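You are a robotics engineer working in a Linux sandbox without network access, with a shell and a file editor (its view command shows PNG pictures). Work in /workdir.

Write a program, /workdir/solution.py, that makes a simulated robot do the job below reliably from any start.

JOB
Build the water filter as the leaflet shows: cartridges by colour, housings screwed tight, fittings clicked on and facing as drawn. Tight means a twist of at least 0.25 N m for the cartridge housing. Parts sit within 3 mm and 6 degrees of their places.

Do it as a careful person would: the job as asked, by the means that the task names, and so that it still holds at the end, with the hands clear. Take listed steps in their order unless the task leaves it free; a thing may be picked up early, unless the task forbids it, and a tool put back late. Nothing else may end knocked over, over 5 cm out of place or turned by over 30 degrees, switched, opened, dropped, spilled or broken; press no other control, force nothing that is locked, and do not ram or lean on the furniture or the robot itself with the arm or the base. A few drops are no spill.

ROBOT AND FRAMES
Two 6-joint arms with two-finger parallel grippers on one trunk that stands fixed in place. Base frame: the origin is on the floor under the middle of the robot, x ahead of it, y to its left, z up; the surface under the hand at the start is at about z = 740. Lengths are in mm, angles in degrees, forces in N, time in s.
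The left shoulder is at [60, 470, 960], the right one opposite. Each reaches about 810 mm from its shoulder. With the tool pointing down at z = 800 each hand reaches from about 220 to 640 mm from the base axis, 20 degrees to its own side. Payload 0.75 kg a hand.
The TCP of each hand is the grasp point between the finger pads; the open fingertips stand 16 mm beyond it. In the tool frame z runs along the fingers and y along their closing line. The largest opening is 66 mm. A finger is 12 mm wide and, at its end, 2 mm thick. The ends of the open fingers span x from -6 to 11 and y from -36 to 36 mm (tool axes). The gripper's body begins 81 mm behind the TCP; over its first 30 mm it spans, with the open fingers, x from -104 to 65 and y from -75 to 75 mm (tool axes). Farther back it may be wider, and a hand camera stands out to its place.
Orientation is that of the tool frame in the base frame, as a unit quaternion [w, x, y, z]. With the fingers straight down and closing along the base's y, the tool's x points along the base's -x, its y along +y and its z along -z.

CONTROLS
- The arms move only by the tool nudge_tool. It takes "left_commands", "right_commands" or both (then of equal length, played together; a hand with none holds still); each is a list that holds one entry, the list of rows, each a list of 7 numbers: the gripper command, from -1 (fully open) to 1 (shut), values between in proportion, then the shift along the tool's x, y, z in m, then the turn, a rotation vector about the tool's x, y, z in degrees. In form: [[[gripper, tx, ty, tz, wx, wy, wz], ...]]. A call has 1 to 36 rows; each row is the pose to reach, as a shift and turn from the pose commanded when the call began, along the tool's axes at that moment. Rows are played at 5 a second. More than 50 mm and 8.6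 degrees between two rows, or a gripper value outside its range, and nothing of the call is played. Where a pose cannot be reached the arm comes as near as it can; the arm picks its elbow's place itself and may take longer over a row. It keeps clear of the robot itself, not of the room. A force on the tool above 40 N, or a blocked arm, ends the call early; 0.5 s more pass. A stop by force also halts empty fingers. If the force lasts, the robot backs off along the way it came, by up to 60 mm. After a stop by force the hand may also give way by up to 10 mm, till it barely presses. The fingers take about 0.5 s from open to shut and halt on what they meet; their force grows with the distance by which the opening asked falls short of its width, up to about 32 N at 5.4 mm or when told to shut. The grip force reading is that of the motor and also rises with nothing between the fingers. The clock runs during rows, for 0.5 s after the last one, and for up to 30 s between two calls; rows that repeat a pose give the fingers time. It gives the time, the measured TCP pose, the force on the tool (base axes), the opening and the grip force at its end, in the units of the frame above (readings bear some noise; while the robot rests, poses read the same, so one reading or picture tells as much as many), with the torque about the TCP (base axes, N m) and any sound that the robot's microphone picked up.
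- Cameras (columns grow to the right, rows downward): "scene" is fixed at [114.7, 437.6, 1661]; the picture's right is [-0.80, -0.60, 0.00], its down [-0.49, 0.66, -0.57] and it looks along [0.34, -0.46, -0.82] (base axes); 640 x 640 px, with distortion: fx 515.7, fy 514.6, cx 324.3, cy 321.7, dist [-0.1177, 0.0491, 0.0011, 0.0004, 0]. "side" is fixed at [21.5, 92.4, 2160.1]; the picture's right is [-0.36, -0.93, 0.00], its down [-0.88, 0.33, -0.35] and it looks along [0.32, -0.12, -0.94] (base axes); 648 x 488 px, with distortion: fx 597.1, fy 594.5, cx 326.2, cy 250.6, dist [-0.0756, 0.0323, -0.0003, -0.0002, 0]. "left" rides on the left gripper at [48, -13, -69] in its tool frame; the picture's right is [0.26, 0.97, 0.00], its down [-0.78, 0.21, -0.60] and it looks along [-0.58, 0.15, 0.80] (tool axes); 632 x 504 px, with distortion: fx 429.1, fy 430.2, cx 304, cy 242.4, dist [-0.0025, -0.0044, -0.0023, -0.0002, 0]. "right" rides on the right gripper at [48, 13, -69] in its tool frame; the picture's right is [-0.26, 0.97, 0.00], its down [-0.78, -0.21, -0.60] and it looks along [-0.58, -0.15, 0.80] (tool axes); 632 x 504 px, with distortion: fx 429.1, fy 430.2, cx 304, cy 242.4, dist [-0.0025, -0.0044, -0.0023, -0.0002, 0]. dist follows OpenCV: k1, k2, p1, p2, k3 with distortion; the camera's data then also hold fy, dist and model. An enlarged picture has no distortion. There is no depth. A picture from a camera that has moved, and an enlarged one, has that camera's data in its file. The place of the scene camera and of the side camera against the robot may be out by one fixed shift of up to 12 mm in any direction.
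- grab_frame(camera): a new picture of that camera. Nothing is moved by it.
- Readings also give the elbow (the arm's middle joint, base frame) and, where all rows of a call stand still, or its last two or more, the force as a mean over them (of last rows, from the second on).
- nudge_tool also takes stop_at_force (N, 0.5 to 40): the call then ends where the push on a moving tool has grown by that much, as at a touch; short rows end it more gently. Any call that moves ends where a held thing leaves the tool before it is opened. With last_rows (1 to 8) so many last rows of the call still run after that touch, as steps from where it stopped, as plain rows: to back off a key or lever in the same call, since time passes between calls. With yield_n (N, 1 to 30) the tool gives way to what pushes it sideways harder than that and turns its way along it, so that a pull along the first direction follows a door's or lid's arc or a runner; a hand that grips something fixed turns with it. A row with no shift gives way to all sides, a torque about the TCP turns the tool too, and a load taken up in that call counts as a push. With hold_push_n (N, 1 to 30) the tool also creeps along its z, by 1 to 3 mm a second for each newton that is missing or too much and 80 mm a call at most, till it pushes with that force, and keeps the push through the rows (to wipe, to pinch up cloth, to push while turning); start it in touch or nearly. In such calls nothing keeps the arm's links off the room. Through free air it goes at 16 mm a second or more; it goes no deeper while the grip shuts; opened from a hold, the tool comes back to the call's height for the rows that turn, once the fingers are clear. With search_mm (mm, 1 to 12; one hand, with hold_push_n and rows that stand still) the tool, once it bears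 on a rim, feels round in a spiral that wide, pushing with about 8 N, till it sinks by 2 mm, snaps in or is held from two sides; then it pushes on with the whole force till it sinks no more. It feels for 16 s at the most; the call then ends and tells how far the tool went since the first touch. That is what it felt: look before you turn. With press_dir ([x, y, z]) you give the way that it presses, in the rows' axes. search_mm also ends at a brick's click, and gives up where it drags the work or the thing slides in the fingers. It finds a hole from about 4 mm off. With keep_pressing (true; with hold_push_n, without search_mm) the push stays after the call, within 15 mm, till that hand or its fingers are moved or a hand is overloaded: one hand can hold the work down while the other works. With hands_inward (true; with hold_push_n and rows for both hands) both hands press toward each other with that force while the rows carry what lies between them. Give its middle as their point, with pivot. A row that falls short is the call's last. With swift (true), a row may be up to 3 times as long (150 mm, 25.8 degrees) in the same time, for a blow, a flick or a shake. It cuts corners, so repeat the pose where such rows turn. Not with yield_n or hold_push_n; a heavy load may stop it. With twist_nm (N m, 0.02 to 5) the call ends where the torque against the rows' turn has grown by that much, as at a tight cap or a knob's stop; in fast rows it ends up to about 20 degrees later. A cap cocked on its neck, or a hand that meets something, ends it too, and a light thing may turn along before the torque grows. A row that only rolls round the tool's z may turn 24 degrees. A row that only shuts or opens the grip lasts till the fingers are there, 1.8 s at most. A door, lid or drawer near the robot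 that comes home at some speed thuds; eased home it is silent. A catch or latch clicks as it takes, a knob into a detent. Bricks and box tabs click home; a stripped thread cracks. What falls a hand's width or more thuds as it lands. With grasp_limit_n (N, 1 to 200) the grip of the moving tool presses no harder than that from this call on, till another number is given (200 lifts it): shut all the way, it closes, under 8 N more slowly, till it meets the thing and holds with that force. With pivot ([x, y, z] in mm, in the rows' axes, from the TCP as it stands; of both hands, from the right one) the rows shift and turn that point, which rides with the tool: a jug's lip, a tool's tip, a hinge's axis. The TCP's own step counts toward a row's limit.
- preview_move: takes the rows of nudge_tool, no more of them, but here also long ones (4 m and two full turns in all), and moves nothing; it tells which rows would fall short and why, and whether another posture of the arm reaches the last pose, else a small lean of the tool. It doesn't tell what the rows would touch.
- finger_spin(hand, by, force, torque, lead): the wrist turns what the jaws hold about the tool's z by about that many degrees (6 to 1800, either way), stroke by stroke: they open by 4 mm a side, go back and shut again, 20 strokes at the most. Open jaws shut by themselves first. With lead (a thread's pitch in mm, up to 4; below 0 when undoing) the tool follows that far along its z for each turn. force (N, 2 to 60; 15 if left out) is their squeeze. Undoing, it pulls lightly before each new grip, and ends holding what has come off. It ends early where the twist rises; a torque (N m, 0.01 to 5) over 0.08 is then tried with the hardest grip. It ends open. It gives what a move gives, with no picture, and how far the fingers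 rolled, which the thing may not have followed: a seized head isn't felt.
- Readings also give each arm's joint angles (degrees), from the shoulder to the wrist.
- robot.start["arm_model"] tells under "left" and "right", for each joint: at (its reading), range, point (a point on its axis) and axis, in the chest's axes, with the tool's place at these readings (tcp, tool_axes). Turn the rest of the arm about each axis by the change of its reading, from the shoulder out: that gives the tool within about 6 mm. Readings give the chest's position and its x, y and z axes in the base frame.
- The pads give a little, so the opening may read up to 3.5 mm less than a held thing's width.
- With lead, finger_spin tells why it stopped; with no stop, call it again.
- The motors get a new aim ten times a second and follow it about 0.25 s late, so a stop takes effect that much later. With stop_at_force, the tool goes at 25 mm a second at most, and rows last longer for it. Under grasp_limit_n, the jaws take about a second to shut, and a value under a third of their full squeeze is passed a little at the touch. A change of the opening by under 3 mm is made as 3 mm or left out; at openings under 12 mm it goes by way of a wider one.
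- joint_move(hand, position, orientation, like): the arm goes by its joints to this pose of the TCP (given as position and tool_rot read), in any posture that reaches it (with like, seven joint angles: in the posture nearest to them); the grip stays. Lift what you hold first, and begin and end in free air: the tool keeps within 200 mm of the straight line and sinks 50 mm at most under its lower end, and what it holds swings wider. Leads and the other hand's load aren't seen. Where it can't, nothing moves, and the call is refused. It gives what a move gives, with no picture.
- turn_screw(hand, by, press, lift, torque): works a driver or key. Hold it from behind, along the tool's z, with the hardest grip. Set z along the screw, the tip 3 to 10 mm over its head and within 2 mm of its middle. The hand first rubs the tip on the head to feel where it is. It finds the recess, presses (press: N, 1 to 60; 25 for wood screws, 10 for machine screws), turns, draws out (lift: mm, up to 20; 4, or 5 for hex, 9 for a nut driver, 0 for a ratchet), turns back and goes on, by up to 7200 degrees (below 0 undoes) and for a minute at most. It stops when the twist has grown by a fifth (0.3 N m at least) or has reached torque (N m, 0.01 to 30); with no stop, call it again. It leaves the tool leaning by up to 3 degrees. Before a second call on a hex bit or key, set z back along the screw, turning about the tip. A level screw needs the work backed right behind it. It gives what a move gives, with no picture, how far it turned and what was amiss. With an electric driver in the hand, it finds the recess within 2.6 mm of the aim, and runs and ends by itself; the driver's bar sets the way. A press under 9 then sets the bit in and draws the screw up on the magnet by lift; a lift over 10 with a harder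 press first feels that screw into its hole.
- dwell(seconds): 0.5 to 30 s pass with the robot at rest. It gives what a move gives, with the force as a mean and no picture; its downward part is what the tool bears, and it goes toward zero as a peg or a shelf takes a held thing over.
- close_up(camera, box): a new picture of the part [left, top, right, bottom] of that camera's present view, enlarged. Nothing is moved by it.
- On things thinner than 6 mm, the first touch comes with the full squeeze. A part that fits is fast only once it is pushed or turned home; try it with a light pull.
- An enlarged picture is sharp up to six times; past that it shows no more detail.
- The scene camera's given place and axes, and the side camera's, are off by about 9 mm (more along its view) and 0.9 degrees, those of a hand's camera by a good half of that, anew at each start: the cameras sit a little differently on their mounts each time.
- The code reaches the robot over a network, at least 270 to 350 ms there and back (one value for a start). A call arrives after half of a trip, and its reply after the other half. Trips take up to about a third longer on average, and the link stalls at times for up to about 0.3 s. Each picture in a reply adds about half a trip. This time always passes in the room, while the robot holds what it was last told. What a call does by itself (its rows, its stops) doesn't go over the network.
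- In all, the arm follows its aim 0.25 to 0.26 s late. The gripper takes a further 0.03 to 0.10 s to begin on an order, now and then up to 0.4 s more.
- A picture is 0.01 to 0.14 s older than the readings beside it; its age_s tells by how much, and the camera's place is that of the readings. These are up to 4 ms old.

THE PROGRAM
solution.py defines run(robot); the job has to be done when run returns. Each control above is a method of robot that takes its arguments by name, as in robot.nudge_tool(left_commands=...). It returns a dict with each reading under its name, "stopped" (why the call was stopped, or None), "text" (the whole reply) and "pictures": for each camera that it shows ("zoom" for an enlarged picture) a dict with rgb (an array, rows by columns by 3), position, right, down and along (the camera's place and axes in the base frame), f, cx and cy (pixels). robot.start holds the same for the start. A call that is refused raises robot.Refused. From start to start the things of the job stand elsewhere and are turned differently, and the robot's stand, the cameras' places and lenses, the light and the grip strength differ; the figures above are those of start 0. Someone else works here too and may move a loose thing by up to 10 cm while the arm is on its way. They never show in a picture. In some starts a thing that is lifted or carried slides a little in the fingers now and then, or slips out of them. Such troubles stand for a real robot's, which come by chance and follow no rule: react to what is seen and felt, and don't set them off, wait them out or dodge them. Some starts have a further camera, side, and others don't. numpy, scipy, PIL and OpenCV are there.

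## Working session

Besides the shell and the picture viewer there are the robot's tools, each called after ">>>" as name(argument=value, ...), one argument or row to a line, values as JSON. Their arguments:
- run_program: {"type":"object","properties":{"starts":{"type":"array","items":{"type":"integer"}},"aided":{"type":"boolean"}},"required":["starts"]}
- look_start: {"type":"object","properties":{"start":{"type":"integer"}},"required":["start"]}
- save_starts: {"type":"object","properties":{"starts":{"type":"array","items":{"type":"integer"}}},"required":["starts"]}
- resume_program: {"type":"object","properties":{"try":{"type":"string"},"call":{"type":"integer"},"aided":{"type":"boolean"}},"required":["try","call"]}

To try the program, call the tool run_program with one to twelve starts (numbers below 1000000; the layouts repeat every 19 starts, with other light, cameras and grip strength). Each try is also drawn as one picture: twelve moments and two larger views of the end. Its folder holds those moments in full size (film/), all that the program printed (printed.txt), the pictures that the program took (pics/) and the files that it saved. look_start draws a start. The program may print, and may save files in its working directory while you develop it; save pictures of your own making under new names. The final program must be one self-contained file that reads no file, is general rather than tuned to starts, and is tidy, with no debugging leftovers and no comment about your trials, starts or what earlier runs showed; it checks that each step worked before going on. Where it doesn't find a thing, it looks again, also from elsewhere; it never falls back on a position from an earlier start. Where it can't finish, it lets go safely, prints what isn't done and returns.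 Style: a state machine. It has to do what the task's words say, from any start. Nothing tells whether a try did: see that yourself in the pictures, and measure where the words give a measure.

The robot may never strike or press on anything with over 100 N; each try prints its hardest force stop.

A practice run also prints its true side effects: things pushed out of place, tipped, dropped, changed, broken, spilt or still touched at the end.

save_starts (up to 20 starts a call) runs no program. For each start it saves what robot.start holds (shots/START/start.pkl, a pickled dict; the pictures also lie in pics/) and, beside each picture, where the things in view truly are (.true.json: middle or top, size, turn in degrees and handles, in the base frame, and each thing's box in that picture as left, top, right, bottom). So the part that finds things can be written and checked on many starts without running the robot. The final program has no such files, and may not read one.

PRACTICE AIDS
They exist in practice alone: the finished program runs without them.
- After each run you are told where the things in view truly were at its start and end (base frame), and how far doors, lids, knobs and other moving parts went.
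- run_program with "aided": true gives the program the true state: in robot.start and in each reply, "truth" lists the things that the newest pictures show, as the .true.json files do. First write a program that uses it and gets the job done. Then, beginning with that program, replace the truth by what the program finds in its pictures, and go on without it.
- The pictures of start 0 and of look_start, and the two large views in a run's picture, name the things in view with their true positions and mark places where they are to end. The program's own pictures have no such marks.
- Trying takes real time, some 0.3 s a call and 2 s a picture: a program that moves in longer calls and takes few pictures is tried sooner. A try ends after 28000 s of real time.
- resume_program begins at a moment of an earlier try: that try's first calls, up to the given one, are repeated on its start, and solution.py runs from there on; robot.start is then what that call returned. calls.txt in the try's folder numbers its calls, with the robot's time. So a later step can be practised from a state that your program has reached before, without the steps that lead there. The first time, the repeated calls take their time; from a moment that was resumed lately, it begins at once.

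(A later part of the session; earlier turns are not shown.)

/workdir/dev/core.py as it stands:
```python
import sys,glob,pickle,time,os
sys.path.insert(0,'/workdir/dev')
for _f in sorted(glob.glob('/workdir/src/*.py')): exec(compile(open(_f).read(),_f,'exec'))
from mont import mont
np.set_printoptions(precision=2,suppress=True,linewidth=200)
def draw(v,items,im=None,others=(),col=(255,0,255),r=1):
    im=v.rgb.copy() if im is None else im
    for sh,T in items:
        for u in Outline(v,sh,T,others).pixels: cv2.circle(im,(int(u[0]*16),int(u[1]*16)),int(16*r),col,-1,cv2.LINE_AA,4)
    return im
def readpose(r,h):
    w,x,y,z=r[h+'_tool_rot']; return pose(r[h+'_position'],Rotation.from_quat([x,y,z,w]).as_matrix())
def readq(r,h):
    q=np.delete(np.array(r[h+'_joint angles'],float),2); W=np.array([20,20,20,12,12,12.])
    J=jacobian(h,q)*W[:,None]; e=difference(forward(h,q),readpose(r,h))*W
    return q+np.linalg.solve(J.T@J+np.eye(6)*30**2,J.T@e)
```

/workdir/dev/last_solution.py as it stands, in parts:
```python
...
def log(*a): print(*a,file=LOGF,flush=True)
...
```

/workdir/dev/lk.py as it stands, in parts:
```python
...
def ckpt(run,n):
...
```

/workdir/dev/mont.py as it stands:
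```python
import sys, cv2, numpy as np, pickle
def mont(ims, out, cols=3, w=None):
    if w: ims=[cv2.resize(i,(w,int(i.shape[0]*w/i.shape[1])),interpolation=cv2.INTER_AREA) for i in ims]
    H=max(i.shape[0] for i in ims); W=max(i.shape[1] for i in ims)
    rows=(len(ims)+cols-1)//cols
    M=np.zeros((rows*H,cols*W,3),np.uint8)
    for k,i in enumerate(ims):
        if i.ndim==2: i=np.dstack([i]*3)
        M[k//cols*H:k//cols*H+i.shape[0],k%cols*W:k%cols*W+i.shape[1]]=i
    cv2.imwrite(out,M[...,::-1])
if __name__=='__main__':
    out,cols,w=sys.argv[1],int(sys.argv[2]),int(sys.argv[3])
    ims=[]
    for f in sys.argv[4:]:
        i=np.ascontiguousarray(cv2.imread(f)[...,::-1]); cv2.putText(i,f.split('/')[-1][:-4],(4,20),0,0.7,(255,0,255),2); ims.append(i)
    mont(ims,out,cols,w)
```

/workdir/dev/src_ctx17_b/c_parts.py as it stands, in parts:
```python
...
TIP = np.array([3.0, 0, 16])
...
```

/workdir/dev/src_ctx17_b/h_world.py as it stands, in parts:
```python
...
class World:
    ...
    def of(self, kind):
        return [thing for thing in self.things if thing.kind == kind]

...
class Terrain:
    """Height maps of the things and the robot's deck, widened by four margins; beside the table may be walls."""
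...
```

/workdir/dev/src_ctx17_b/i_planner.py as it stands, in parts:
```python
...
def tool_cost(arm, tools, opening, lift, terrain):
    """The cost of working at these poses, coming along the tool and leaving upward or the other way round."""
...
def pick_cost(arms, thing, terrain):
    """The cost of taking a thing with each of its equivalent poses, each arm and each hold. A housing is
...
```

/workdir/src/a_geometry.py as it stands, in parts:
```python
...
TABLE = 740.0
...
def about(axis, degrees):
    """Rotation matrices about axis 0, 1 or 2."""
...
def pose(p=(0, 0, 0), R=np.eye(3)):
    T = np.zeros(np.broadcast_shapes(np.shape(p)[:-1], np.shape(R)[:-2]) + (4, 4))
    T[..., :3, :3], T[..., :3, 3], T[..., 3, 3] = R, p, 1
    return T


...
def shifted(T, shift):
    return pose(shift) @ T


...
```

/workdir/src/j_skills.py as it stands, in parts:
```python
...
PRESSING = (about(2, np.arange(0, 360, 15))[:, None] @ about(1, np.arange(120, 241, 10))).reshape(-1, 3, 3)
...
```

>>> run_program(
  starts=[142,143,144,145,146,147,148,149],
)

```text
start 142: the program ran to its end; ended at 2951 s after 1143 calls; force stops 0; side effects: none; picture: runs/064_start142/film.png
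truly, at the start (base frame, mm): water filter base middle [517.0, -49.0, 770.0], turned -91.0 degrees; housing seal middle [636.0, 367.0, 766.0], turned -104.0 degrees; sediment cartridge middle [333.0, 172.0, 782.0], turned -174.0 degrees; cartridge plug middle [387.0, 141.0, 750.0], turned -124.0 degrees; housing seal middle [619.0, 301.0, 766.0], turned -104.0 degrees; carbon cartridge middle [320.0, -19.0, 782.0], turned -68.0 degrees; cartridge plug middle [613.0, 79.0, 750.0], turned 140.0 degrees; housing seal middle [603.0, 235.0, 766.0], turned -104.0 degrees; resin cartridge middle [449.0, 176.0, 782.0], turned 42.0 degrees; cartridge plug middle [309.0, 77.0, 750.0], turned -149.0 degrees; inlet strainer middle [347.0, 249.0, 751.0], turned -30.0 degrees; chrome collar middle [380.0, -505.0, 744.0], turned 165.0 degrees; chrome collar middle [515.0, -287.0, 744.0], turned -109.0 degrees; cartridge housing middle [641.0, -205.0, 796.0], turned -94.0 degrees; cartridge housing middle [749.0, -331.0, 768.0], turned -50.0 degrees; cartridge housing middle [398.0, -189.0, 796.0], turned -75.0 degrees
truly, at the end (base frame, mm): water filter base middle [517.0, -49.0, 770.0], turned -91.0 degrees; housing seal middle [517.0, -50.0, 772.0], turned 161.0 degrees; sediment cartridge middle [518.0, 35.0, 827.0], turned 55.0 degrees; cartridge plug middle [517.0, -49.0, 870.0], turned 135.0 degrees; housing seal middle [516.0, -134.0, 772.0], turned 163.0 degrees; carbon cartridge middle [517.0, -50.0, 827.0], turned 32.0 degrees; cartridge plug middle [611.0, 7.0, 750.0], turned 139.0 degrees; housing seal middle [518.0, 35.0, 772.0], turned -77.0 degrees; resin cartridge middle [516.0, -133.0, 827.0], turned 162.0 degrees; cartridge plug middle [519.0, 35.0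, 870.0], turned -9.0 degrees; inlet strainer middle [347.0, 249.0, 751.0], turned -30.0 degrees; chrome collar middle [380.0, -505.0, 744.0], turned 165.0 degrees; chrome collar middle [515.0, -287.0, 744.0], turned -109.0 degrees; cartridge housing middle [641.0, -205.0, 796.0], turned -94.0 degrees; cartridge housing middle [749.0, -331.0, 768.0], turned -50.0 degrees; cartridge housing middle [398.0, -189.0, 796.0], turned -75.0 degrees
Setback: the plug is not where it was.
Setback: no arm can get at the plug.
Setback: no arm can get at the plug.
Setback: no arm can get at the plug.
Setback: no arm can get at the plug.
Setback: no arm can get at the plug.
Setback: no arm can get at the plug.
Setback: no arm can get at the plug.
Setback: no arm can get at the plug.
Setback: no arm can get at the plug.
Not done: step 4: plug, step 5: housing, step 5: housing, step 5: housing, step 6: strainer, step 7: elbow, step 7: gauge, step 8: collar, step 8: collar, step 9: faucet, step 9: cap.

start 143: the program ran to its end; ended at 2624 s after 1097 calls; force stops 0; side effects: none; picture: runs/064_start143/film.png
truly, at the start (base frame, mm): water filter base middle [490.0, -100.0, 770.0], turned -90.0 degrees; housing seal middle [537.0, 284.0, 766.0], turned -91.0 degrees; sediment cartridge middle [275.0, 135.0, 782.0], turned 70.0 degrees; cartridge plug middle [403.0, 90.0, 750.0], turned -173.0 degrees; housing seal middle [535.0, 216.0, 766.0], turned -91.0 degrees; carbon cartridge middle [289.0, -100.0, 782.0], turned -153.0 degrees; cartridge plug middle [370.0, 145.0, 750.0], turned 96.0 degrees; housing seal middle [534.0, 148.0, 766.0], turned -91.0 degrees; resin cartridge middle [371.0, 223.0, 782.0], turned 123.0 degrees; cartridge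 plug middle [633.0, 111.0, 750.0], turned 58.0 degrees; inlet strainer middle [282.0, 226.0, 751.0], turned 84.0 degrees; chrome collar middle [571.0, -491.0, 744.0], turned 82.0 degrees; chrome collar middle [363.0, -81.0, 744.0], turned -179.0 degrees; cartridge housing middle [590.0, -364.0, 768.0], turned -113.0 degrees; cartridge housing middle [655.0, -506.0, 768.0], turned -67.0 degrees; cartridge housing middle [362.0, -256.0, 796.0], turned -113.0 degrees
truly, at the end (base frame, mm): water filter base middle [477.0, -102.0, 770.0], turned -87.0 degrees; housing seal middle [478.0, -103.0, 772.0], turned 158.0 degrees; sediment cartridge middle [473.0, -19.0, 827.0], turned 42.0 degrees; cartridge plug middle [477.0, -102.0, 870.0], turned -154.0 degrees; housing seal middle [474.0, -18.0, 772.0], turned 170.0 degrees; carbon cartridge middle [477.0, -102.0, 827.0], turned -170.0 degrees; cartridge plug middle [473.0, -18.0, 870.0], turned 127.0 degrees; housing seal middle [481.0, -186.0, 772.0], turned -70.0 degrees; resin cartridge middle [481.0, -186.0, 827.0], turned -84.0 degrees; cartridge plug middle [481.0, -186.0, 870.0], turned 164.0 degrees; inlet strainer middle [500.0, 51.0, 783.0], turned -75.0 degrees; chrome collar middle [455.0, -255.0, 774.0], turned -115.0 degrees; chrome collar middle [515.0, -253.0, 774.0], turned -35.0 degrees; cartridge housing middle [477.0, -102.0, 831.0], turned -174.0 degrees; cartridge housing middle [481.0, -186.0, 831.0], turned -103.0 degrees; cartridge housing middle [473.0, -18.0, 831.0], turned -54.0 degrees
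A housing is tight with 0.92 N m.
A housing is tight with 0.69 N m.
A housing is tight with 0.45 N m.
The elbow has clicked on, 0.2 degrees off its line.
The gauge has clicked on, 0.1 degrees off its line.
The faucet has clicked on, 0.5 degrees off its line.
The water filter is built.

start 144: the program ran to its end; ended at 2554 s after 1044 calls; force stops 0; side effects: none; picture: runs/064_start144/film.png
truly, at the start (base frame, mm): water filter base middle [490.0, 0.0, 770.0], turned -90.0 degrees; housing seal middle [576.0, 376.0, 766.0], turned -94.0 degrees; sediment cartridge middle [389.0, 243.0, 782.0], turned -84.0 degrees; cartridge plug middle [376.0, 332.0, 750.0], turned 167.0 degrees; housing seal middle [571.0, 308.0, 766.0], turned -94.0 degrees; carbon cartridge middle [311.0, 99.0, 782.0], turned -122.0 degrees; cartridge plug middle [273.0, 332.0, 750.0], turned -148.0 degrees; housing seal middle [565.0, 241.0, 766.0], turned -94.0 degrees; resin cartridge middle [396.0, 404.0, 782.0], turned -54.0 degrees; cartridge plug middle [606.0, 74.0, 750.0], turned -138.0 degrees; inlet strainer middle [622.0, 164.0, 751.0], turned 171.0 degrees; chrome collar middle [488.0, -404.0, 744.0], turned -82.0 degrees; chrome collar middle [697.0, -427.0, 744.0], turned 115.0 degrees; cartridge housing middle [619.0, -208.0, 768.0], turned 65.0 degrees; cartridge housing middle [676.0, -318.0, 768.0], turned 6.0 degrees; cartridge housing middle [387.0, -243.0, 796.0], turned -84.0 degrees
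truly, at the end (base frame, mm): water filter base middle [488.0, -1.0, 770.0], turned -90.0 degrees; housing seal middle [487.0, -1.0, 772.0], turned -64.0 degrees; sediment cartridge middle [488.0, 82.0, 827.0], turned 146.0 degrees; cartridge plug middle [488.0, -1.0, 870.0], turned -144.0 degrees; housing seal middle [488.0, 83.0, 772.0], turned -92.0 degrees; carbon cartridge middle [488.0, -1.0, 827.0], turned -153.0 degrees; cartridge plug middle [488.0, 83.0, 870.0], turned -36.0 degrees; housing seal middle [488.0, -86.0, 772.0], turned -39.0 degrees; resin cartridge middle [488.0, -85.0, 827.0], turned 106.0 degrees; cartridge plug middle [488.0, -85.0, 870.0], turned -108.0 degrees; inlet strainer middle [518.0, 151.0, 783.0], turned 100.0 degrees; chrome collar middle [518.0, -154.0, 774.0], turned 68.0 degrees; chrome collar middle [458.0, -153.0, 774.0], turned -175.0 degrees; cartridge housing middle [488.0, 83.0, 831.0], turned 100.0 degrees; cartridge housing middle [488.0, -85.0, 831.0], turned -77.0 degrees; cartridge housing middle [488.0, -1.0, 831.0], turned 18.0 degrees
A housing is tight with 0.46 N m.
A housing is tight with 0.65 N m.
A housing is tight with 0.51 N m.
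The elbow has clicked on, 0.2 degrees off its line.
The gauge has clicked on, 0.9 degrees off its line.
The faucet has clicked on, 0.2 degrees off its line.
The water filter is built.

start 145: the program ran to its end; ended at 2615 s after 1125 calls; force stops 0; side effects: none; picture: runs/064_start145/film.png
truly, at the start (base frame, mm): water filter base middle [525.0, -140.0, 770.0], turned -92.0 degrees; housing seal middle [593.0, 281.0, 766.0], turned -68.0 degrees; sediment cartridge middle [385.0, -7.0, 782.0], turned 132.0 degrees; cartridge plug middle [378.0, 273.0, 750.0], turned -104.0 degrees; housing seal middle [619.0, 218.0, 766.0], turned -68.0 degrees; carbon cartridge middle [419.0, -105.0, 782.0], turned 127.0 degrees; cartridge plug middle [672.0, -133.0, 750.0], turned -96.0 degrees; housing seal middle [644.0, 155.0, 766.0], turned -68.0 degrees; resin cartridge middle [363.0, 147.0, 782.0], turned 144.0 degrees; cartridge plug middle [363.0, 213.0, 750.0], turned -112.0 degrees; inlet strainer middle [626.0, -98.0, 751.0], turned 162.0 degrees; chrome collar middle [344.0, -425.0, 744.0], turned 10.0 degrees; chrome collar middle [644.0, -266.0, 744.0], turned -30.0 degrees; cartridge housing middle [697.0, -450.0, 768.0], turned -26.0 degrees; cartridge housing middle [735.0, -556.0, 768.0], turned -9.0 degrees; cartridge housing middle [483.0, -388.0, 796.0], turned -65.0 degrees
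truly, at the end (base frame, mm): water filter base middle [519.0, -142.0, 770.0], turned -94.0 degrees; housing seal middle [519.0, -141.0, 772.0], turned -162.0 degrees; sediment cartridge middle [525.0, -58.0, 827.0], turned 58.0 degrees; housing seal middle [524.0, -57.0, 772.0], turned -76.0 degrees; carbon cartridge middle [519.0, -142.0, 827.0], turned 78.0 degrees; cartridge plug middle [513.0, -225.0, 870.0], turned -70.0 degrees; housing seal middle [513.0, -226.0, 772.0], turned -42.0 degrees; resin cartridge middle [513.0, -225.0, 827.0], turned 152.0 degrees; inlet strainer middle [560.0, 8.0, 783.0], turned -117.0 degrees; chrome collar middle [539.0, -295.0, 774.0], turned -148.0 degrees; chrome collar middle [478.0, -291.0, 774.0], turned -14.0 degrees; cartridge housing middle [519.0, -142.0, 831.0], turned 139.0 degrees; cartridge housing middle [513.0, -225.0, 831.0], turned -63.0 degrees; cartridge housing middle [525.0, -58.0, 831.0], turned -10.0 degrees; inlet elbow middle [560.0, 16.0, 792.0], turned -94.0 degrees; pressure gauge middle [499.0, 12.0, 803.0], turned -93.0 degrees
A housing is tight with 0.90 N m.
A housing is tight with 0.80 N m.
A housing is tight with 0.50 N m.
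The elbow has clicked on, 0.1 degrees off its line.
The gauge has clicked on, 1.6 degrees off its line.
The faucet has clicked on, 0.0 degrees off its line.
The water filter is built.

start 146: the program ran to its end; ended at 2620 s after 1104 calls; force stops 0; side effects: none; picture: runs/064_start146/film.png
truly, at the start (base frame, mm): water filter base middle [509.0, 66.0, 770.0], turned -81.0 degrees; housing seal middle [503.0, 486.0, 766.0], turned -86.0 degrees; sediment cartridge middle [335.0, 238.0, 782.0], turned 15.0 degrees; cartridge plug middle [307.0, 290.0, 750.0], turned 77.0 degrees; housing seal middle [508.0, 418.0, 766.0], turned -86.0 degrees; carbon cartridge middle [295.0, 139.0, 782.0], turned 33.0 degrees; cartridge plug middle [700.0, 322.0, 750.0], turned 70.0 degrees; housing seal middle [512.0, 350.0, 766.0], turned -86.0 degrees; resin cartridge middle [352.0, 443.0, 782.0], turned 73.0 degrees; cartridge plug middle [376.0, 144.0, 750.0], turned 152.0 degrees; inlet strainer middle [659.0, 113.0, 751.0], turned -63.0 degrees; chrome collar middle [535.0, -277.0, 744.0], turned -91.0 degrees; chrome collar middle [280.0, -102.0, 744.0], turned -129.0 degrees; cartridge housing middle [581.0, -179.0, 768.0], turned 3.0 degrees; cartridge housing middle [581.0, -389.0, 768.0], turned 81.0 degrees; cartridge housing middle [453.0, -228.0, 796.0], turned -95.0 degrees
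truly, at the end (base frame, mm): water filter base middle [507.0, 66.0, 770.0], turned -80.0 degrees; housing seal middle [493.0, 149.0, 772.0], turned 52.0 degrees; sediment cartridge middle [493.0, 149.0, 827.0], turned -96.0 degrees; cartridge plug middle [507.0, 65.0, 870.0], turned -63.0 degrees; housing seal middle [521.0, -17.0, 772.0], turned -64.0 degrees; carbon cartridge middle [507.0, 66.0, 827.0], turned -116.0 degrees; cartridge plug middle [493.0, 149.0, 870.0], turned 109.0 degrees; housing seal middle [507.0, 67.0, 772.0], turned -46.0 degrees; resin cartridge middle [521.0, -17.0, 827.0], turned -53.0 degrees; cartridge plug middle [522.0, -17.0, 870.0], turned -168.0 degrees; inlet strainer middle [511.0, 222.0, 783.0], turned -145.0 degrees; chrome collar middle [504.0, -89.0, 774.0], turned 160.0 degrees; chrome collar middle [563.0, -78.0, 774.0], turned -175.0 degrees; cartridge housing middle [493.0, 149.0, 831.0], turned -164.0 degrees; cartridge housing middle [507.0, 66.0, 831.0], turned 178.0 degrees; cartridge housing middle [522.0, -17.0, 831.0], turned -30.0 degrees
Setback: stopped in row 6 (right hand): the held thing left the tool; the commanded pose is now the measured one.
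A housing is tight with 0.64 N m.
A housing is tight with 0.44 N m.
Setback: the fingers missed the housing.
A housing is tight with 0.49 N m.
The elbow has clicked on, 0.5 degrees off its line.
The gauge has clicked on, 0.4 degrees off its line.
The faucet has clicked on, 0.9 degrees off its line.
The water filter is built.

start 147: the program ran to its end; ended at 2737 s after 1167 calls; force stops 0; side effects: none; picture: runs/064_start147/film.png
truly, at the start (base frame, mm): water filter base middle [490.0, 50.0, 770.0], turned -90.0 degrees; housing seal middle [561.0, 444.0, 766.0], turned -80.0 degrees; sediment cartridge middle [359.0, 231.0, 782.0], turned 21.0 degrees; cartridge plug middle [368.0, 396.0, 750.0], turned 105.0 degrees; housing seal middle [573.0, 377.0, 766.0], turned -80.0 degrees; carbon cartridge middle [321.0, 73.0, 782.0], turned 115.0 degrees; cartridge plug middle [696.0, 451.0, 750.0], turned 18.0 degrees; housing seal middle [585.0, 310.0, 766.0], turned -80.0 degrees; resin cartridge middle [407.0, 292.0, 782.0], turned -163.0 degrees; cartridge plug middle [646.0, 187.0, 750.0], turned 130.0 degrees; inlet strainer middle [307.0, 388.0, 751.0], turned 83.0 degrees; chrome collar middle [314.0, -196.0, 744.0], turned 113.0 degrees; chrome collar middle [595.0, -384.0, 744.0], turned 170.0 degrees; cartridge housing middle [613.0, -151.0, 768.0], turned -23.0 degrees; cartridge housing middle [612.0, -250.0, 768.0], turned -170.0 degrees; cartridge housing middle [420.0, -195.0, 796.0], turned -88.0 degrees
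truly, at the end (base frame, mm): water filter base middle [489.0, 49.0, 770.0], turned -90.0 degrees; housing seal middle [490.0, 49.0, 772.0], turned 138.0 degrees; sediment cartridge middle [489.0, 133.0, 827.0], turned 46.0 degrees; cartridge plug middle [489.0, -34.0, 870.0], turned -180.0 degrees; housing seal middle [489.0, -35.0, 772.0], turned -81.0 degrees; carbon cartridge middle [489.0, 49.0, 827.0], turned 125.0 degrees; cartridge plug middle [489.0, 49.0, 870.0], turned -11.0 degrees; housing seal middle [490.0, 133.0, 772.0], turned -168.0 degrees; resin cartridge middle [489.0, -34.0, 827.0], turned -2.0 degrees; cartridge plug middle [490.0, 133.0, 870.0], turned 177.0 degrees; inlet strainer middle [519.0, 201.0, 783.0], turned -39.0 degrees; chrome collar middle [519.0, -102.0, 774.0], turned 93.0 degrees; chrome collar middle [459.0, -102.0, 774.0], turned 119.0 degrees; cartridge housing middle [490.0, 133.0, 831.0], turned 33.0 degrees; cartridge housing middle [489.0, 49.0, 831.0], turned 174.0 degrees; cartridge housing middle [489.0, -35.0, 831.0], turned -18.0 degrees
A housing is tight with 0.97 N m.
A housing is tight with 0.51 N m.
A housing is tight with 0.82 N m.
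The elbow has clicked on, 0.7 degrees off its line.
The gauge has clicked on, 0.0 degrees off its line.
Setback: stopped in row 7 (right hand): the held thing left the tool; the commanded pose is now the measured one.
Setback: the hand is held up.
The faucet has clicked on, 0.3 degrees off its line.
The water filter is built.

start 148: the program ran to its end; ended at 2663 s after 1064 calls; force stops 0; side effects: none; picture: runs/064_start148/film.png
truly, at the start (base frame, mm): water filter base middle [560.0, -156.0, 770.0], turned -92.0 degrees; housing seal middle [553.0, 269.0, 766.0], turned -74.0 degrees; sediment cartridge middle [315.0, 54.0, 782.0], turned -129.0 degrees; cartridge plug middle [421.0, -83.0, 750.0], turned -29.0 degrees; housing seal middle [572.0, 203.0, 766.0], turned -74.0 degrees; carbon cartridge middle [355.0, -71.0, 782.0], turned -73.0 degrees; cartridge plug middle [456.0, 46.0, 750.0], turned 101.0 degrees; housing seal middle [590.0, 138.0, 766.0], turned -74.0 degrees; resin cartridge middle [392.0, 105.0, 782.0], turned 63.0 degrees; cartridge plug middle [704.0, 129.0, 750.0], turned -174.0 degrees; inlet strainer middle [444.0, -31.0, 751.0], turned 11.0 degrees; chrome collar middle [685.0, -251.0, 744.0], turned 81.0 degrees; chrome collar middle [318.0, -356.0, 744.0], turned -52.0 degrees; cartridge housing middle [595.0, -394.0, 796.0], turned -89.0 degrees; cartridge housing middle [672.0, -521.0, 768.0], turned 57.0 degrees; cartridge housing middle [511.0, -394.0, 796.0], turned -95.0 degrees
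truly, at the end (base frame, mm): water filter base middle [558.0, -157.0, 770.0], turned -91.0 degrees; housing seal middle [558.0, -157.0, 772.0], turned -19.0 degrees; sediment cartridge middle [561.0, -73.0, 827.0], turned -111.0 degrees; cartridge plug middle [561.0, -73.0, 870.0], turned 0.0 degrees; housing seal middle [560.0, -73.0, 772.0], turned -68.0 degrees; carbon cartridge middle [559.0, -157.0, 827.0], turned -5.0 degrees; cartridge plug middle [559.0, -157.0, 870.0], turned 121.0 degrees; housing seal middle [556.0, -241.0, 772.0], turned -72.0 degrees; resin cartridge middle [556.0, -240.0, 827.0], turned 80.0 degrees; cartridge plug middle [556.0, -240.0, 870.0], turned 84.0 degrees; inlet strainer middle [592.0, -5.0, 783.0], turned 58.0 degrees; chrome collar middle [585.0, -309.0, 774.0], turned -121.0 degrees; chrome collar middle [525.0, -308.0, 774.0], turned 57.0 degrees; cartridge housing middle [560.0, -73.0, 831.0], turned -30.0 degrees; cartridge housing middle [556.0, -241.0, 831.0], turned -67.0 degrees; cartridge housing middle [558.0, -157.0, 831.0], turned -165.0 degrees
A housing is tight with 0.96 N m.
A housing is tight with 0.62 N m.
A housing is tight with 0.39 N m.
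Setback: stopped in row 6 (right hand): the held thing left the tool; the commanded pose is now the measured one.
The elbow has clicked on, 0.6 degrees off its line.
The gauge has clicked on, 0.3 degrees off its line.
The faucet has clicked on, 0.1 degrees off its line.
The water filter is built.

start 149: the program ran to its end; ended at 2375 s after 1026 calls; force stops 0; side effects: none; picture: runs/064_start149/film.png
truly, at the start (base frame, mm): water filter base middle [490.0, -100.0, 770.0], turned -90.0 degrees; housing seal middle [536.0, 280.0, 766.0], turned -91.0 degrees; sediment cartridge middle [366.0, 156.0, 782.0], turned 92.0 degrees; cartridge plug middle [307.0, 238.0, 750.0], turned -126.0 degrees; housing seal middle [535.0, 212.0, 766.0], turned -91.0 degrees; carbon cartridge middle [376.0, -47.0, 782.0], turned -149.0 degrees; cartridge plug middle [409.0, 410.0, 750.0], turned 52.0 degrees; housing seal middle [533.0, 144.0, 766.0], turned -91.0 degrees; resin cartridge middle [396.0, 61.0, 782.0], turned -102.0 degrees; cartridge plug middle [613.0, 15.0, 750.0], turned -75.0 degrees; inlet strainer middle [439.0, 356.0, 751.0], turned 100.0 degrees; chrome collar middle [628.0, -187.0, 744.0], turned 171.0 degrees; chrome collar middle [352.0, -189.0, 744.0], turned -145.0 degrees; cartridge housing middle [566.0, -333.0, 768.0], turned -118.0 degrees; cartridge housing middle [588.0, -565.0, 768.0], turned -53.0 degrees; cartridge housing middle [362.0, -273.0, 796.0], turned -107.0 degrees
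truly, at the end (base frame, mm): water filter base middle [487.0, -101.0, 770.0], turned -90.0 degrees; housing seal middle [487.0, -17.0, 772.0], turned -79.0 degrees; sediment cartridge middle [488.0, -17.0, 827.0], turned 62.0 degrees; cartridge plug middle [488.0, -17.0, 870.0], turned 122.0 degrees; housing seal middle [487.0, -101.0, 772.0], turned -42.0 degrees; carbon cartridge middle [487.0, -101.0, 827.0], turned -130.0 degrees; cartridge plug middle [487.0, -101.0, 870.0], turned -27.0 degrees; housing seal middle [487.0, -185.0, 772.0], turned -123.0 degrees; resin cartridge middle [486.0, -185.0, 827.0], turned -80.0 degrees; cartridge plug middle [486.0, -185.0, 870.0], turned -4.0 degrees; inlet strainer middle [518.0, 51.0, 783.0], turned -25.0 degrees; chrome collar middle [457.0, -253.0, 774.0], turned -158.0 degrees; chrome collar middle [517.0, -253.0, 774.0], turned -106.0 degrees; cartridge housing middle [487.0, -101.0, 831.0], turned 170.0 degrees; cartridge housing middle [487.0, -185.0, 831.0], turned -89.0 degrees; cartridge housing middle [487.0, -17.0, 831.0], turned -16.0 degrees
A housing is tight with 0.87 N m.
A housing is tight with 0.92 N m.
A housing is tight with 0.87 N m.
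The elbow has clicked on, 0.6 degrees off its line.
The gauge has clicked on, 0.4 degrees off its line.
The faucet has clicked on, 0.3 degrees off its line.
The water filter is built.
```

```bash
cd /workdir; python3 dev/mont.py v/a.png 4 400 $(for s in 142 143 144 145 146 147 148 149; do ls runs/064_start$s/film/11_*.png; done)
```

```text
(no output)
```

View /workdir/v/a.png

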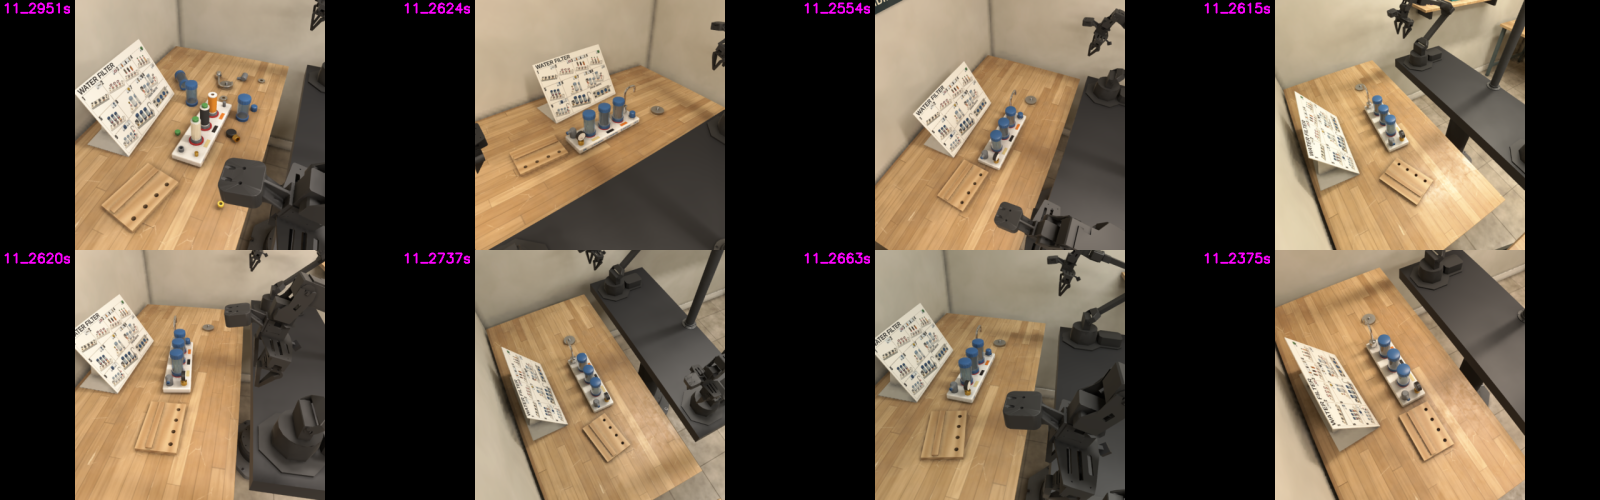

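View /workdir/runs/064_start142/film.png

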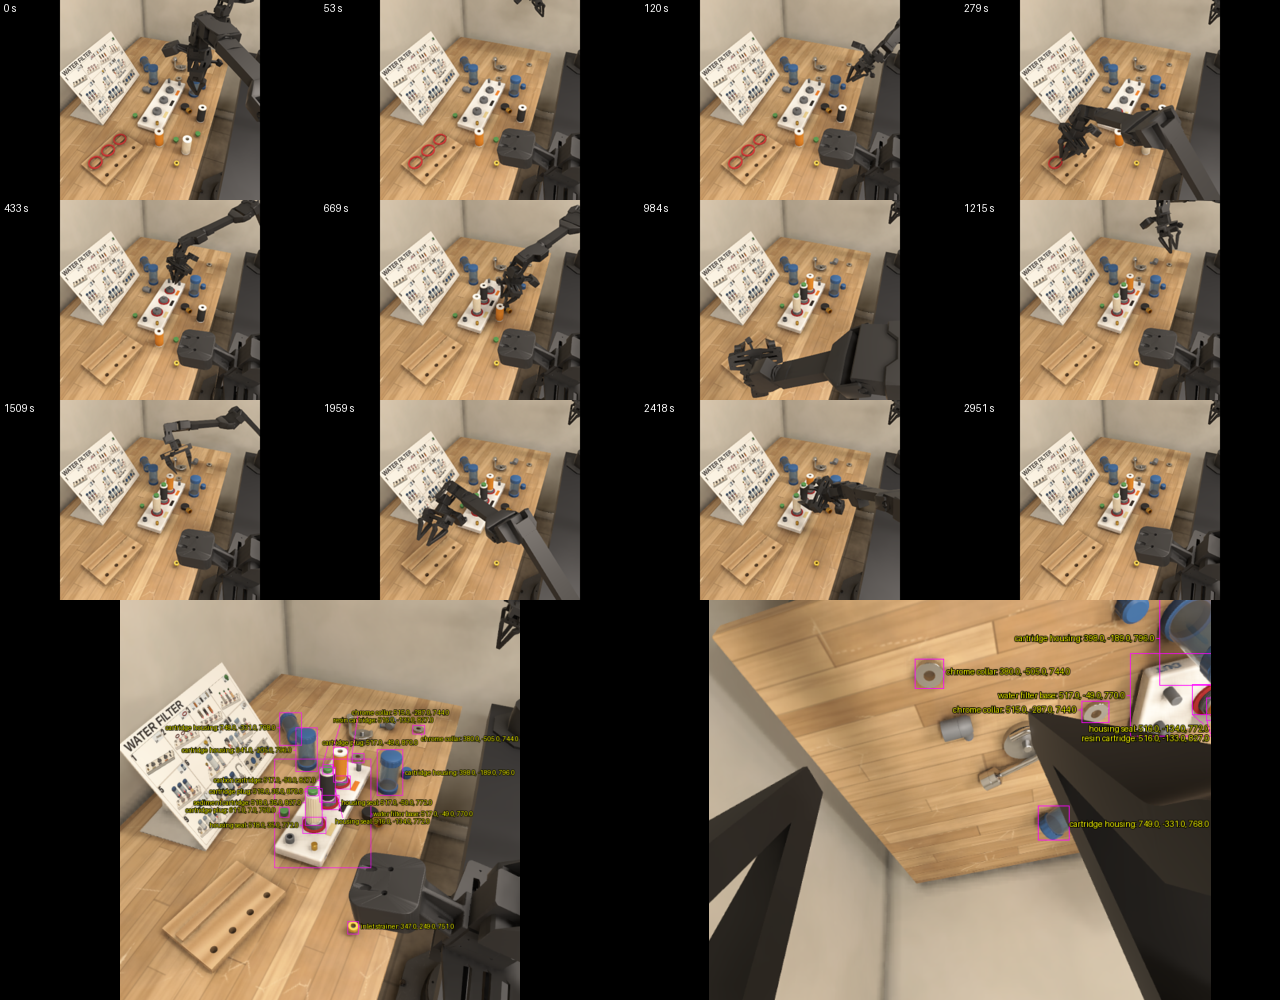

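```bash
cd /workdir/dev; grep -n "TRANSFER plug" ../runs/060_start123/log.txt | cut -c1-150; cat > t84.py <<'E'
from lk import *
import re,core,time
ns=[int(l.split()[0]) for l in open('/workdir/runs/060_start123/log.txt') if 'TRANSFER plug' in l]
arms,W,seats=ckpt('060_start123',ns[-1]); A=list(arms.values())
P=[t for t in W.of('plug') if not t.seat][0]; print(P.pose[:3,3].round(),W.base.pose[:3,3].round())
ROLLED=(about(2,np.arange(0,360,10))[:,None,None]@about(1,np.arange(120,241,5))[:,None]@about(2,np.array([0,-30,30,-60,60,90]))).reshape(-1,3,3)
for xy in ((611,7),(611,30),(600,0),(611,-20),(630,20),(590,-40),(590,20)):
    P.pose=pose([*xy,TABLE],P.pose[:3,:3]); ter=Terrain(W,P); top=np.r_[xy,TABLE+19]
    out=[pick_cost(A,P,ter).min().round(1)]
    for R in (PRESSING,ROLLED):
        tools=pose(top-R@TIP+Z*3,R); c=np.array([tool_cost(a,tools,0,28,ter) for a in A]); h,i=np.unravel_index(c.argmin(),c.shape)
        out.append((c.min().round(1),np.isfinite(c).sum(),A[h].hand,tools[i,:3,2].round(2),tools[i,:3,1].round(2)) if c.min()<np.inf else None)
    print(xy,out)
    # base shifts
    res=[]
    for sh in (-X*40,-X*80,-Y*40,Y*40,-Y*80,Y*80):
        keep=[(t,t.pose) for t in W.things if t.seat or t is W.base]
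        for t,T in keep: t.pose=shifted(T,sh)
        res.append(pick_cost(A,P,Terrain(W,P)).min().round(1))
        for t,T in keep: t.pose=T
    print('   shifts -x40 -x80 -y40 +y40 -y80 +y80',np.array(res))
E
timeout 300 python3 t84.py
```

```text
245: 274   718 TRANSFER plug left from [386. 139. 750.] tilt 0 at 16 lean 25 w 22.8 -> SEAT [516.  32. 860.] tilt 0 lean 25 cost 0.9
285: 298   770 TRANSFER plug right from [308.  76. 750.] tilt 0 at 17 lean 15 w 22.8 -> SEAT [515. -52. 860.] tilt 0 lean 15 cost 0.7
299: 308   800 TRANSFER plug right from [308.  76. 750.] tilt 0 at 17 lean 15 w 22.8 -> SEAT [515. -52. 860.] tilt 0 lean 15 cost 0.7
340: 333   854 TRANSFER plug left from [612.  75. 749.] tilt 0 at 16 lean 35 w 22.8 -> table [419. -12. 739.] tilt 0 lean 35 cost 5.8
374: 361   934 TRANSFER plug right from [422. -14. 749.] tilt 0 at 17 lean 10 w 22.8 -> SEAT [ 513. -136.  860.] tilt 0 lean 10 cost 0.1
[421. -14. 739.] [515. -52. 740.]
(611, 7) [np.float64(inf), None, (np.float64(9.4), np.int64(1), 'left', array([ 0.38, -0.66, -0.64]), array([-0.91, -0.15, -0.38]))]
   shifts -x40 -x80 -y40 +y40 -y80 +y80 [inf 2.9 inf inf inf inf]
(611, 30) [np.float64(inf), None, (np.float64(3.0), np.int64(32), 'left', array([ 0.32, -0.56, -0.77]), array([-0.94, -0.1 , -0.32]))]
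   shifts -x40 -x80 -y40 +y40 -y80 +y80 [2.2 1.8 2.8 inf 3.3 inf]
(600, 0) [np.float64(inf), None, None]
   shifts -x40 -x80 -y40 +y40 -y80 +y80 [inf 2.9 inf inf inf inf]
(611, -20) [np.float64(inf), None, None]
   shifts -x40 -x80 -y40 +y40 -y80 +y80 [5.3 2.3 inf inf inf inf]
(630, 20) [np.float64(inf), None, (np.float64(6.8), np.int64(2), 'left', array([ 0.41, -0.71, -0.57]), array([ 0.18,  0.68, -0.71]))]
   shifts -x40 -x80 -y40 +y40 -y80 +y80 [10.1  3.5  4.4  inf  4.2  inf]
(590, -40) [np.float64(inf), None, None]
   shifts -x40 -x80 -y40 +y40 -y80 +y80 [4.2 1.  inf inf inf inf]
(590, 20) [np.float64(inf), (np.float64(3.4), np.int64(2), 'left', array([ 0.2 , -0.74, -0.64]), array([-0.97, -0.26,  0.  ])), (np.float64(2.7), np.int64(7), 'left', array([ 0.26, -0.72, -0.64]), array([-0.94, -0.34,  0.  ]))]
   shifts -x40 -x80 -y40 +y40 -y80 +y80 [3.  1.7 inf inf inf inf]
```

```bash
cd /workdir; grep -n "def locate_base" -A26 src/h_world.py; grep -n "def move_base" -A12 src/h_world.py; grep -n "def review" -A16 src/h_world.py;  grep -n "def overlaps" -A7 src/h_world.py; grep -n "def loose" -A4 src/h_world.py; grep -n "INLET\|GAUGE_PIN\|CAP_PIN\|TAP_PIN\|^STATIONS\|^DECK" src/c_parts.py | cut -c1-200; grep -n "def base_shape\|def make_base\|def build_base" -A22 src/c_parts.py | cut -c1-150; grep -n "draw" dev/h.py | cut -c1-200
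```

```text
143:    def locate_base(self, views):
144-        """Follows the base if it has been pushed."""
145-        fit = judge(views, "base", self.base.pose, self.others(self.base), 12, range(-4, 5, 2))
146-        if fit.seen > 0.3:
147-            base = fit.pose if fit.quality > 0.5 else spot_base(views)
148-            if base is not None and 1.5 < norm(difference(self.base.pose, base) * [1, 1, 0, 0, 0, 3]) < 200:
149-                self.move_base(base)
150-
151-    def locate_stand(self, views):
152-        """Follows the faucet's stand likewise; if it is not near its place, it is lost."""
153-        stand = self.of("stand")[0]
154-        if stand.pose is not None:
155-            fit = judge(views, "stand", stand.pose, self.others(stand), 15)
156-            if fit.seen > 0.7:
157-                stand.pose = levelled(fit.pose, TABLE) if fit.quality > 0.4 else None
158-
159-    def review(self, views):
160-        """Brings all things up to date; one that is not in its place is lost."""
161-        self.locate_base(views)
162-        self.locate_stand(views)
163-        for thing in self.loose():
164-            fit = judge(views, thing.kind, thing.pose, self.others(thing))
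165-            if fit.seen > 0.7:
166-                thing.pose = fit.pose if fit.quality > 0.45 else None
167-
168-    def find(self, views, anywhere=False, least=0.48):
169-        """Looks over the table for things that have no pose; with anywhere, also on the base and the rack."""
125:    def move_base(self, T):
126-        self.base.pose = levelled(T, TABLE)
127-        for thing in self.known():
128-            if thing.seat:
129-                thing.pose = thing.seat.pose(self.base.pose)
130-
131-    def overlaps(self, shape, T):
132-        points = apply(T, shape.marks[::3, :3])
133-        return any((other.distance(apply(inverse(P), points)) < -1).mean() > 0.12 for other, P in self.others()
134-                   if norm(apply(P, other.centre) - apply(T, shape.centre)) < other.size + shape.size)
135-
136-    def covers(self, thing):
137-        """The loose things that lie on a thing."""
159:    def review(self, views):
160-        """Brings all things up to date; one that is not in its place is lost."""
161-        self.locate_base(views)
162-        self.locate_stand(views)
163-        for thing in self.loose():
164-            fit = judge(views, thing.kind, thing.pose, self.others(thing))
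165-            if fit.seen > 0.7:
166-                thing.pose = fit.pose if fit.quality > 0.45 else None
167-
168-    def find(self, views, anywhere=False, least=0.48):
169-        """Looks over the table for things that have no pose; with anywhere, also on the base and the rack."""
170-        overhead = Overhead(views)
171-        if not self.surveyed:
172-            self.inland = overhead.table(self.base.pose[:3, 3])
173-        explained = set(self.of("rack") + [self.base] * anywhere)
174-        for kind in KIT * 2:
175-            wanted = [thing for thing in self.of(kind) if thing.pose is None]
131:    def overlaps(self, shape, T):
132-        points = apply(T, shape.marks[::3, :3])
133-        return any((other.distance(apply(inverse(P), points)) < -1).mean() > 0.12 for other, P in self.others()
134-                   if norm(apply(P, other.centre) - apply(T, shape.centre)) < other.size + shape.size)
135-
136-    def covers(self, thing):
137-        """The loose things that lie on a thing."""
138-        points = apply(thing.pose, thing.shape.cloud)
116:    def loose(self, *but):
117-        return [thing for thing in self.known(*but) if not thing.seat and thing.kind not in FIXTURES]
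118-
119-    def missing(self):
120-        return {thing for thing in self.things if thing.pose is None}
5:DECK = 30.0
6:STATIONS = {"sediment": -84.0, "carbon": 0.0, "resin": 84.0}
8:INLET, GAUGE_PIN, TAP_PIN, CAP_PIN = (-152, 30), (-152, -30), (152, 30), (152, -30)
22:    shape.lathe(pin(6.8, 0, 15.8), "brass", pose([*GAUGE_PIN, DECK]))
23:    shape.lathe(pin(10.35, 0, 14.8)[:-1] + [(6.15, 14.8), (6.15, 10)], "grey", pose([*INLET, DECK]), [4])
24:    for place in (TAP_PIN, CAP_PIN):
15:def base_shape():
16-    shape = Shape(4.0)
17-    for name, x in STATIONS.items():
18-        shape.lathe(pin(21.2, 0, 14.6), "grey", pose([x, 0, DECK]))
19-        shape.lathe(pin(6.27, 14.6, 30.8, 1.2), "grey", pose([x, 0, DECK]))
20-        shape.patch([(x + a, b, DECK + 0.2) for a, b in ((-20.1, -50), (20.1, -50), (20.1, -35.8), (-20.1, -35.8))],
21-                    WRAPS[name])
22-    shape.lathe(pin(6.8, 0, 15.8), "brass", pose([*GAUGE_PIN, DECK]))
23-    shape.lathe(pin(10.35, 0, 14.8)[:-1] + [(6.15, 14.8), (6.15, 10)], "grey", pose([*INLET, DECK]), [4])
24-    for place in (TAP_PIN, CAP_PIN):
25-        shape.lathe(pin(6.8, 0, 23.8), "grey", pose([*place, DECK]))
26-    for out, half, length in ((X, 179.6, 48), (-X, 179.6, 48), (Y, 57.6, 170), (-Y, 57.6, 170)):
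27-        middle, along = out * (half - 5.3) + Z * (DECK - 5.3), np.cross(Z, out) * length
28-        shape.limb(middle - along, middle + along, (5.3, 5.3), "white", facing=out + Z * 0.8)
29-    shape.mark([(x, y, DECK) for x in range(-170, 171, 20) for y in (-29, 30, 46) if abs(x) < 135 or y > 40], "white")
30-    shape.solids.append(Hull([(x * (180 - cut), y * (58 - cut), z) for x in (1, -1) for y in (1, -1)
31-                              for cut, z in ((0.5, 0), (0.5, DECK - 5.5), (5.5, DECK))]))
32-    return shape.finish()
33-
34-
35-def cartridge_shape(colour):
36-    return (Shape().lathe([(6.8, 4), (6.8, 0), (17.4, 0), (18, 0.6), (18, 4.7), (0, 4.7)], "white", creases=[1])
37-            .lathe([(17.9, 4.7), (17.9, 80.1)], colour)
101:@patch(Worker,'draw_base')
206:    log('found',[(t.kind,None if t.pose is None else t.centre.round().tolist()) for t in s.world.things]); [log(a.hand,a.errors) for a in s.worker.arms]; return s.make_room if CFG.get('draw') else
```

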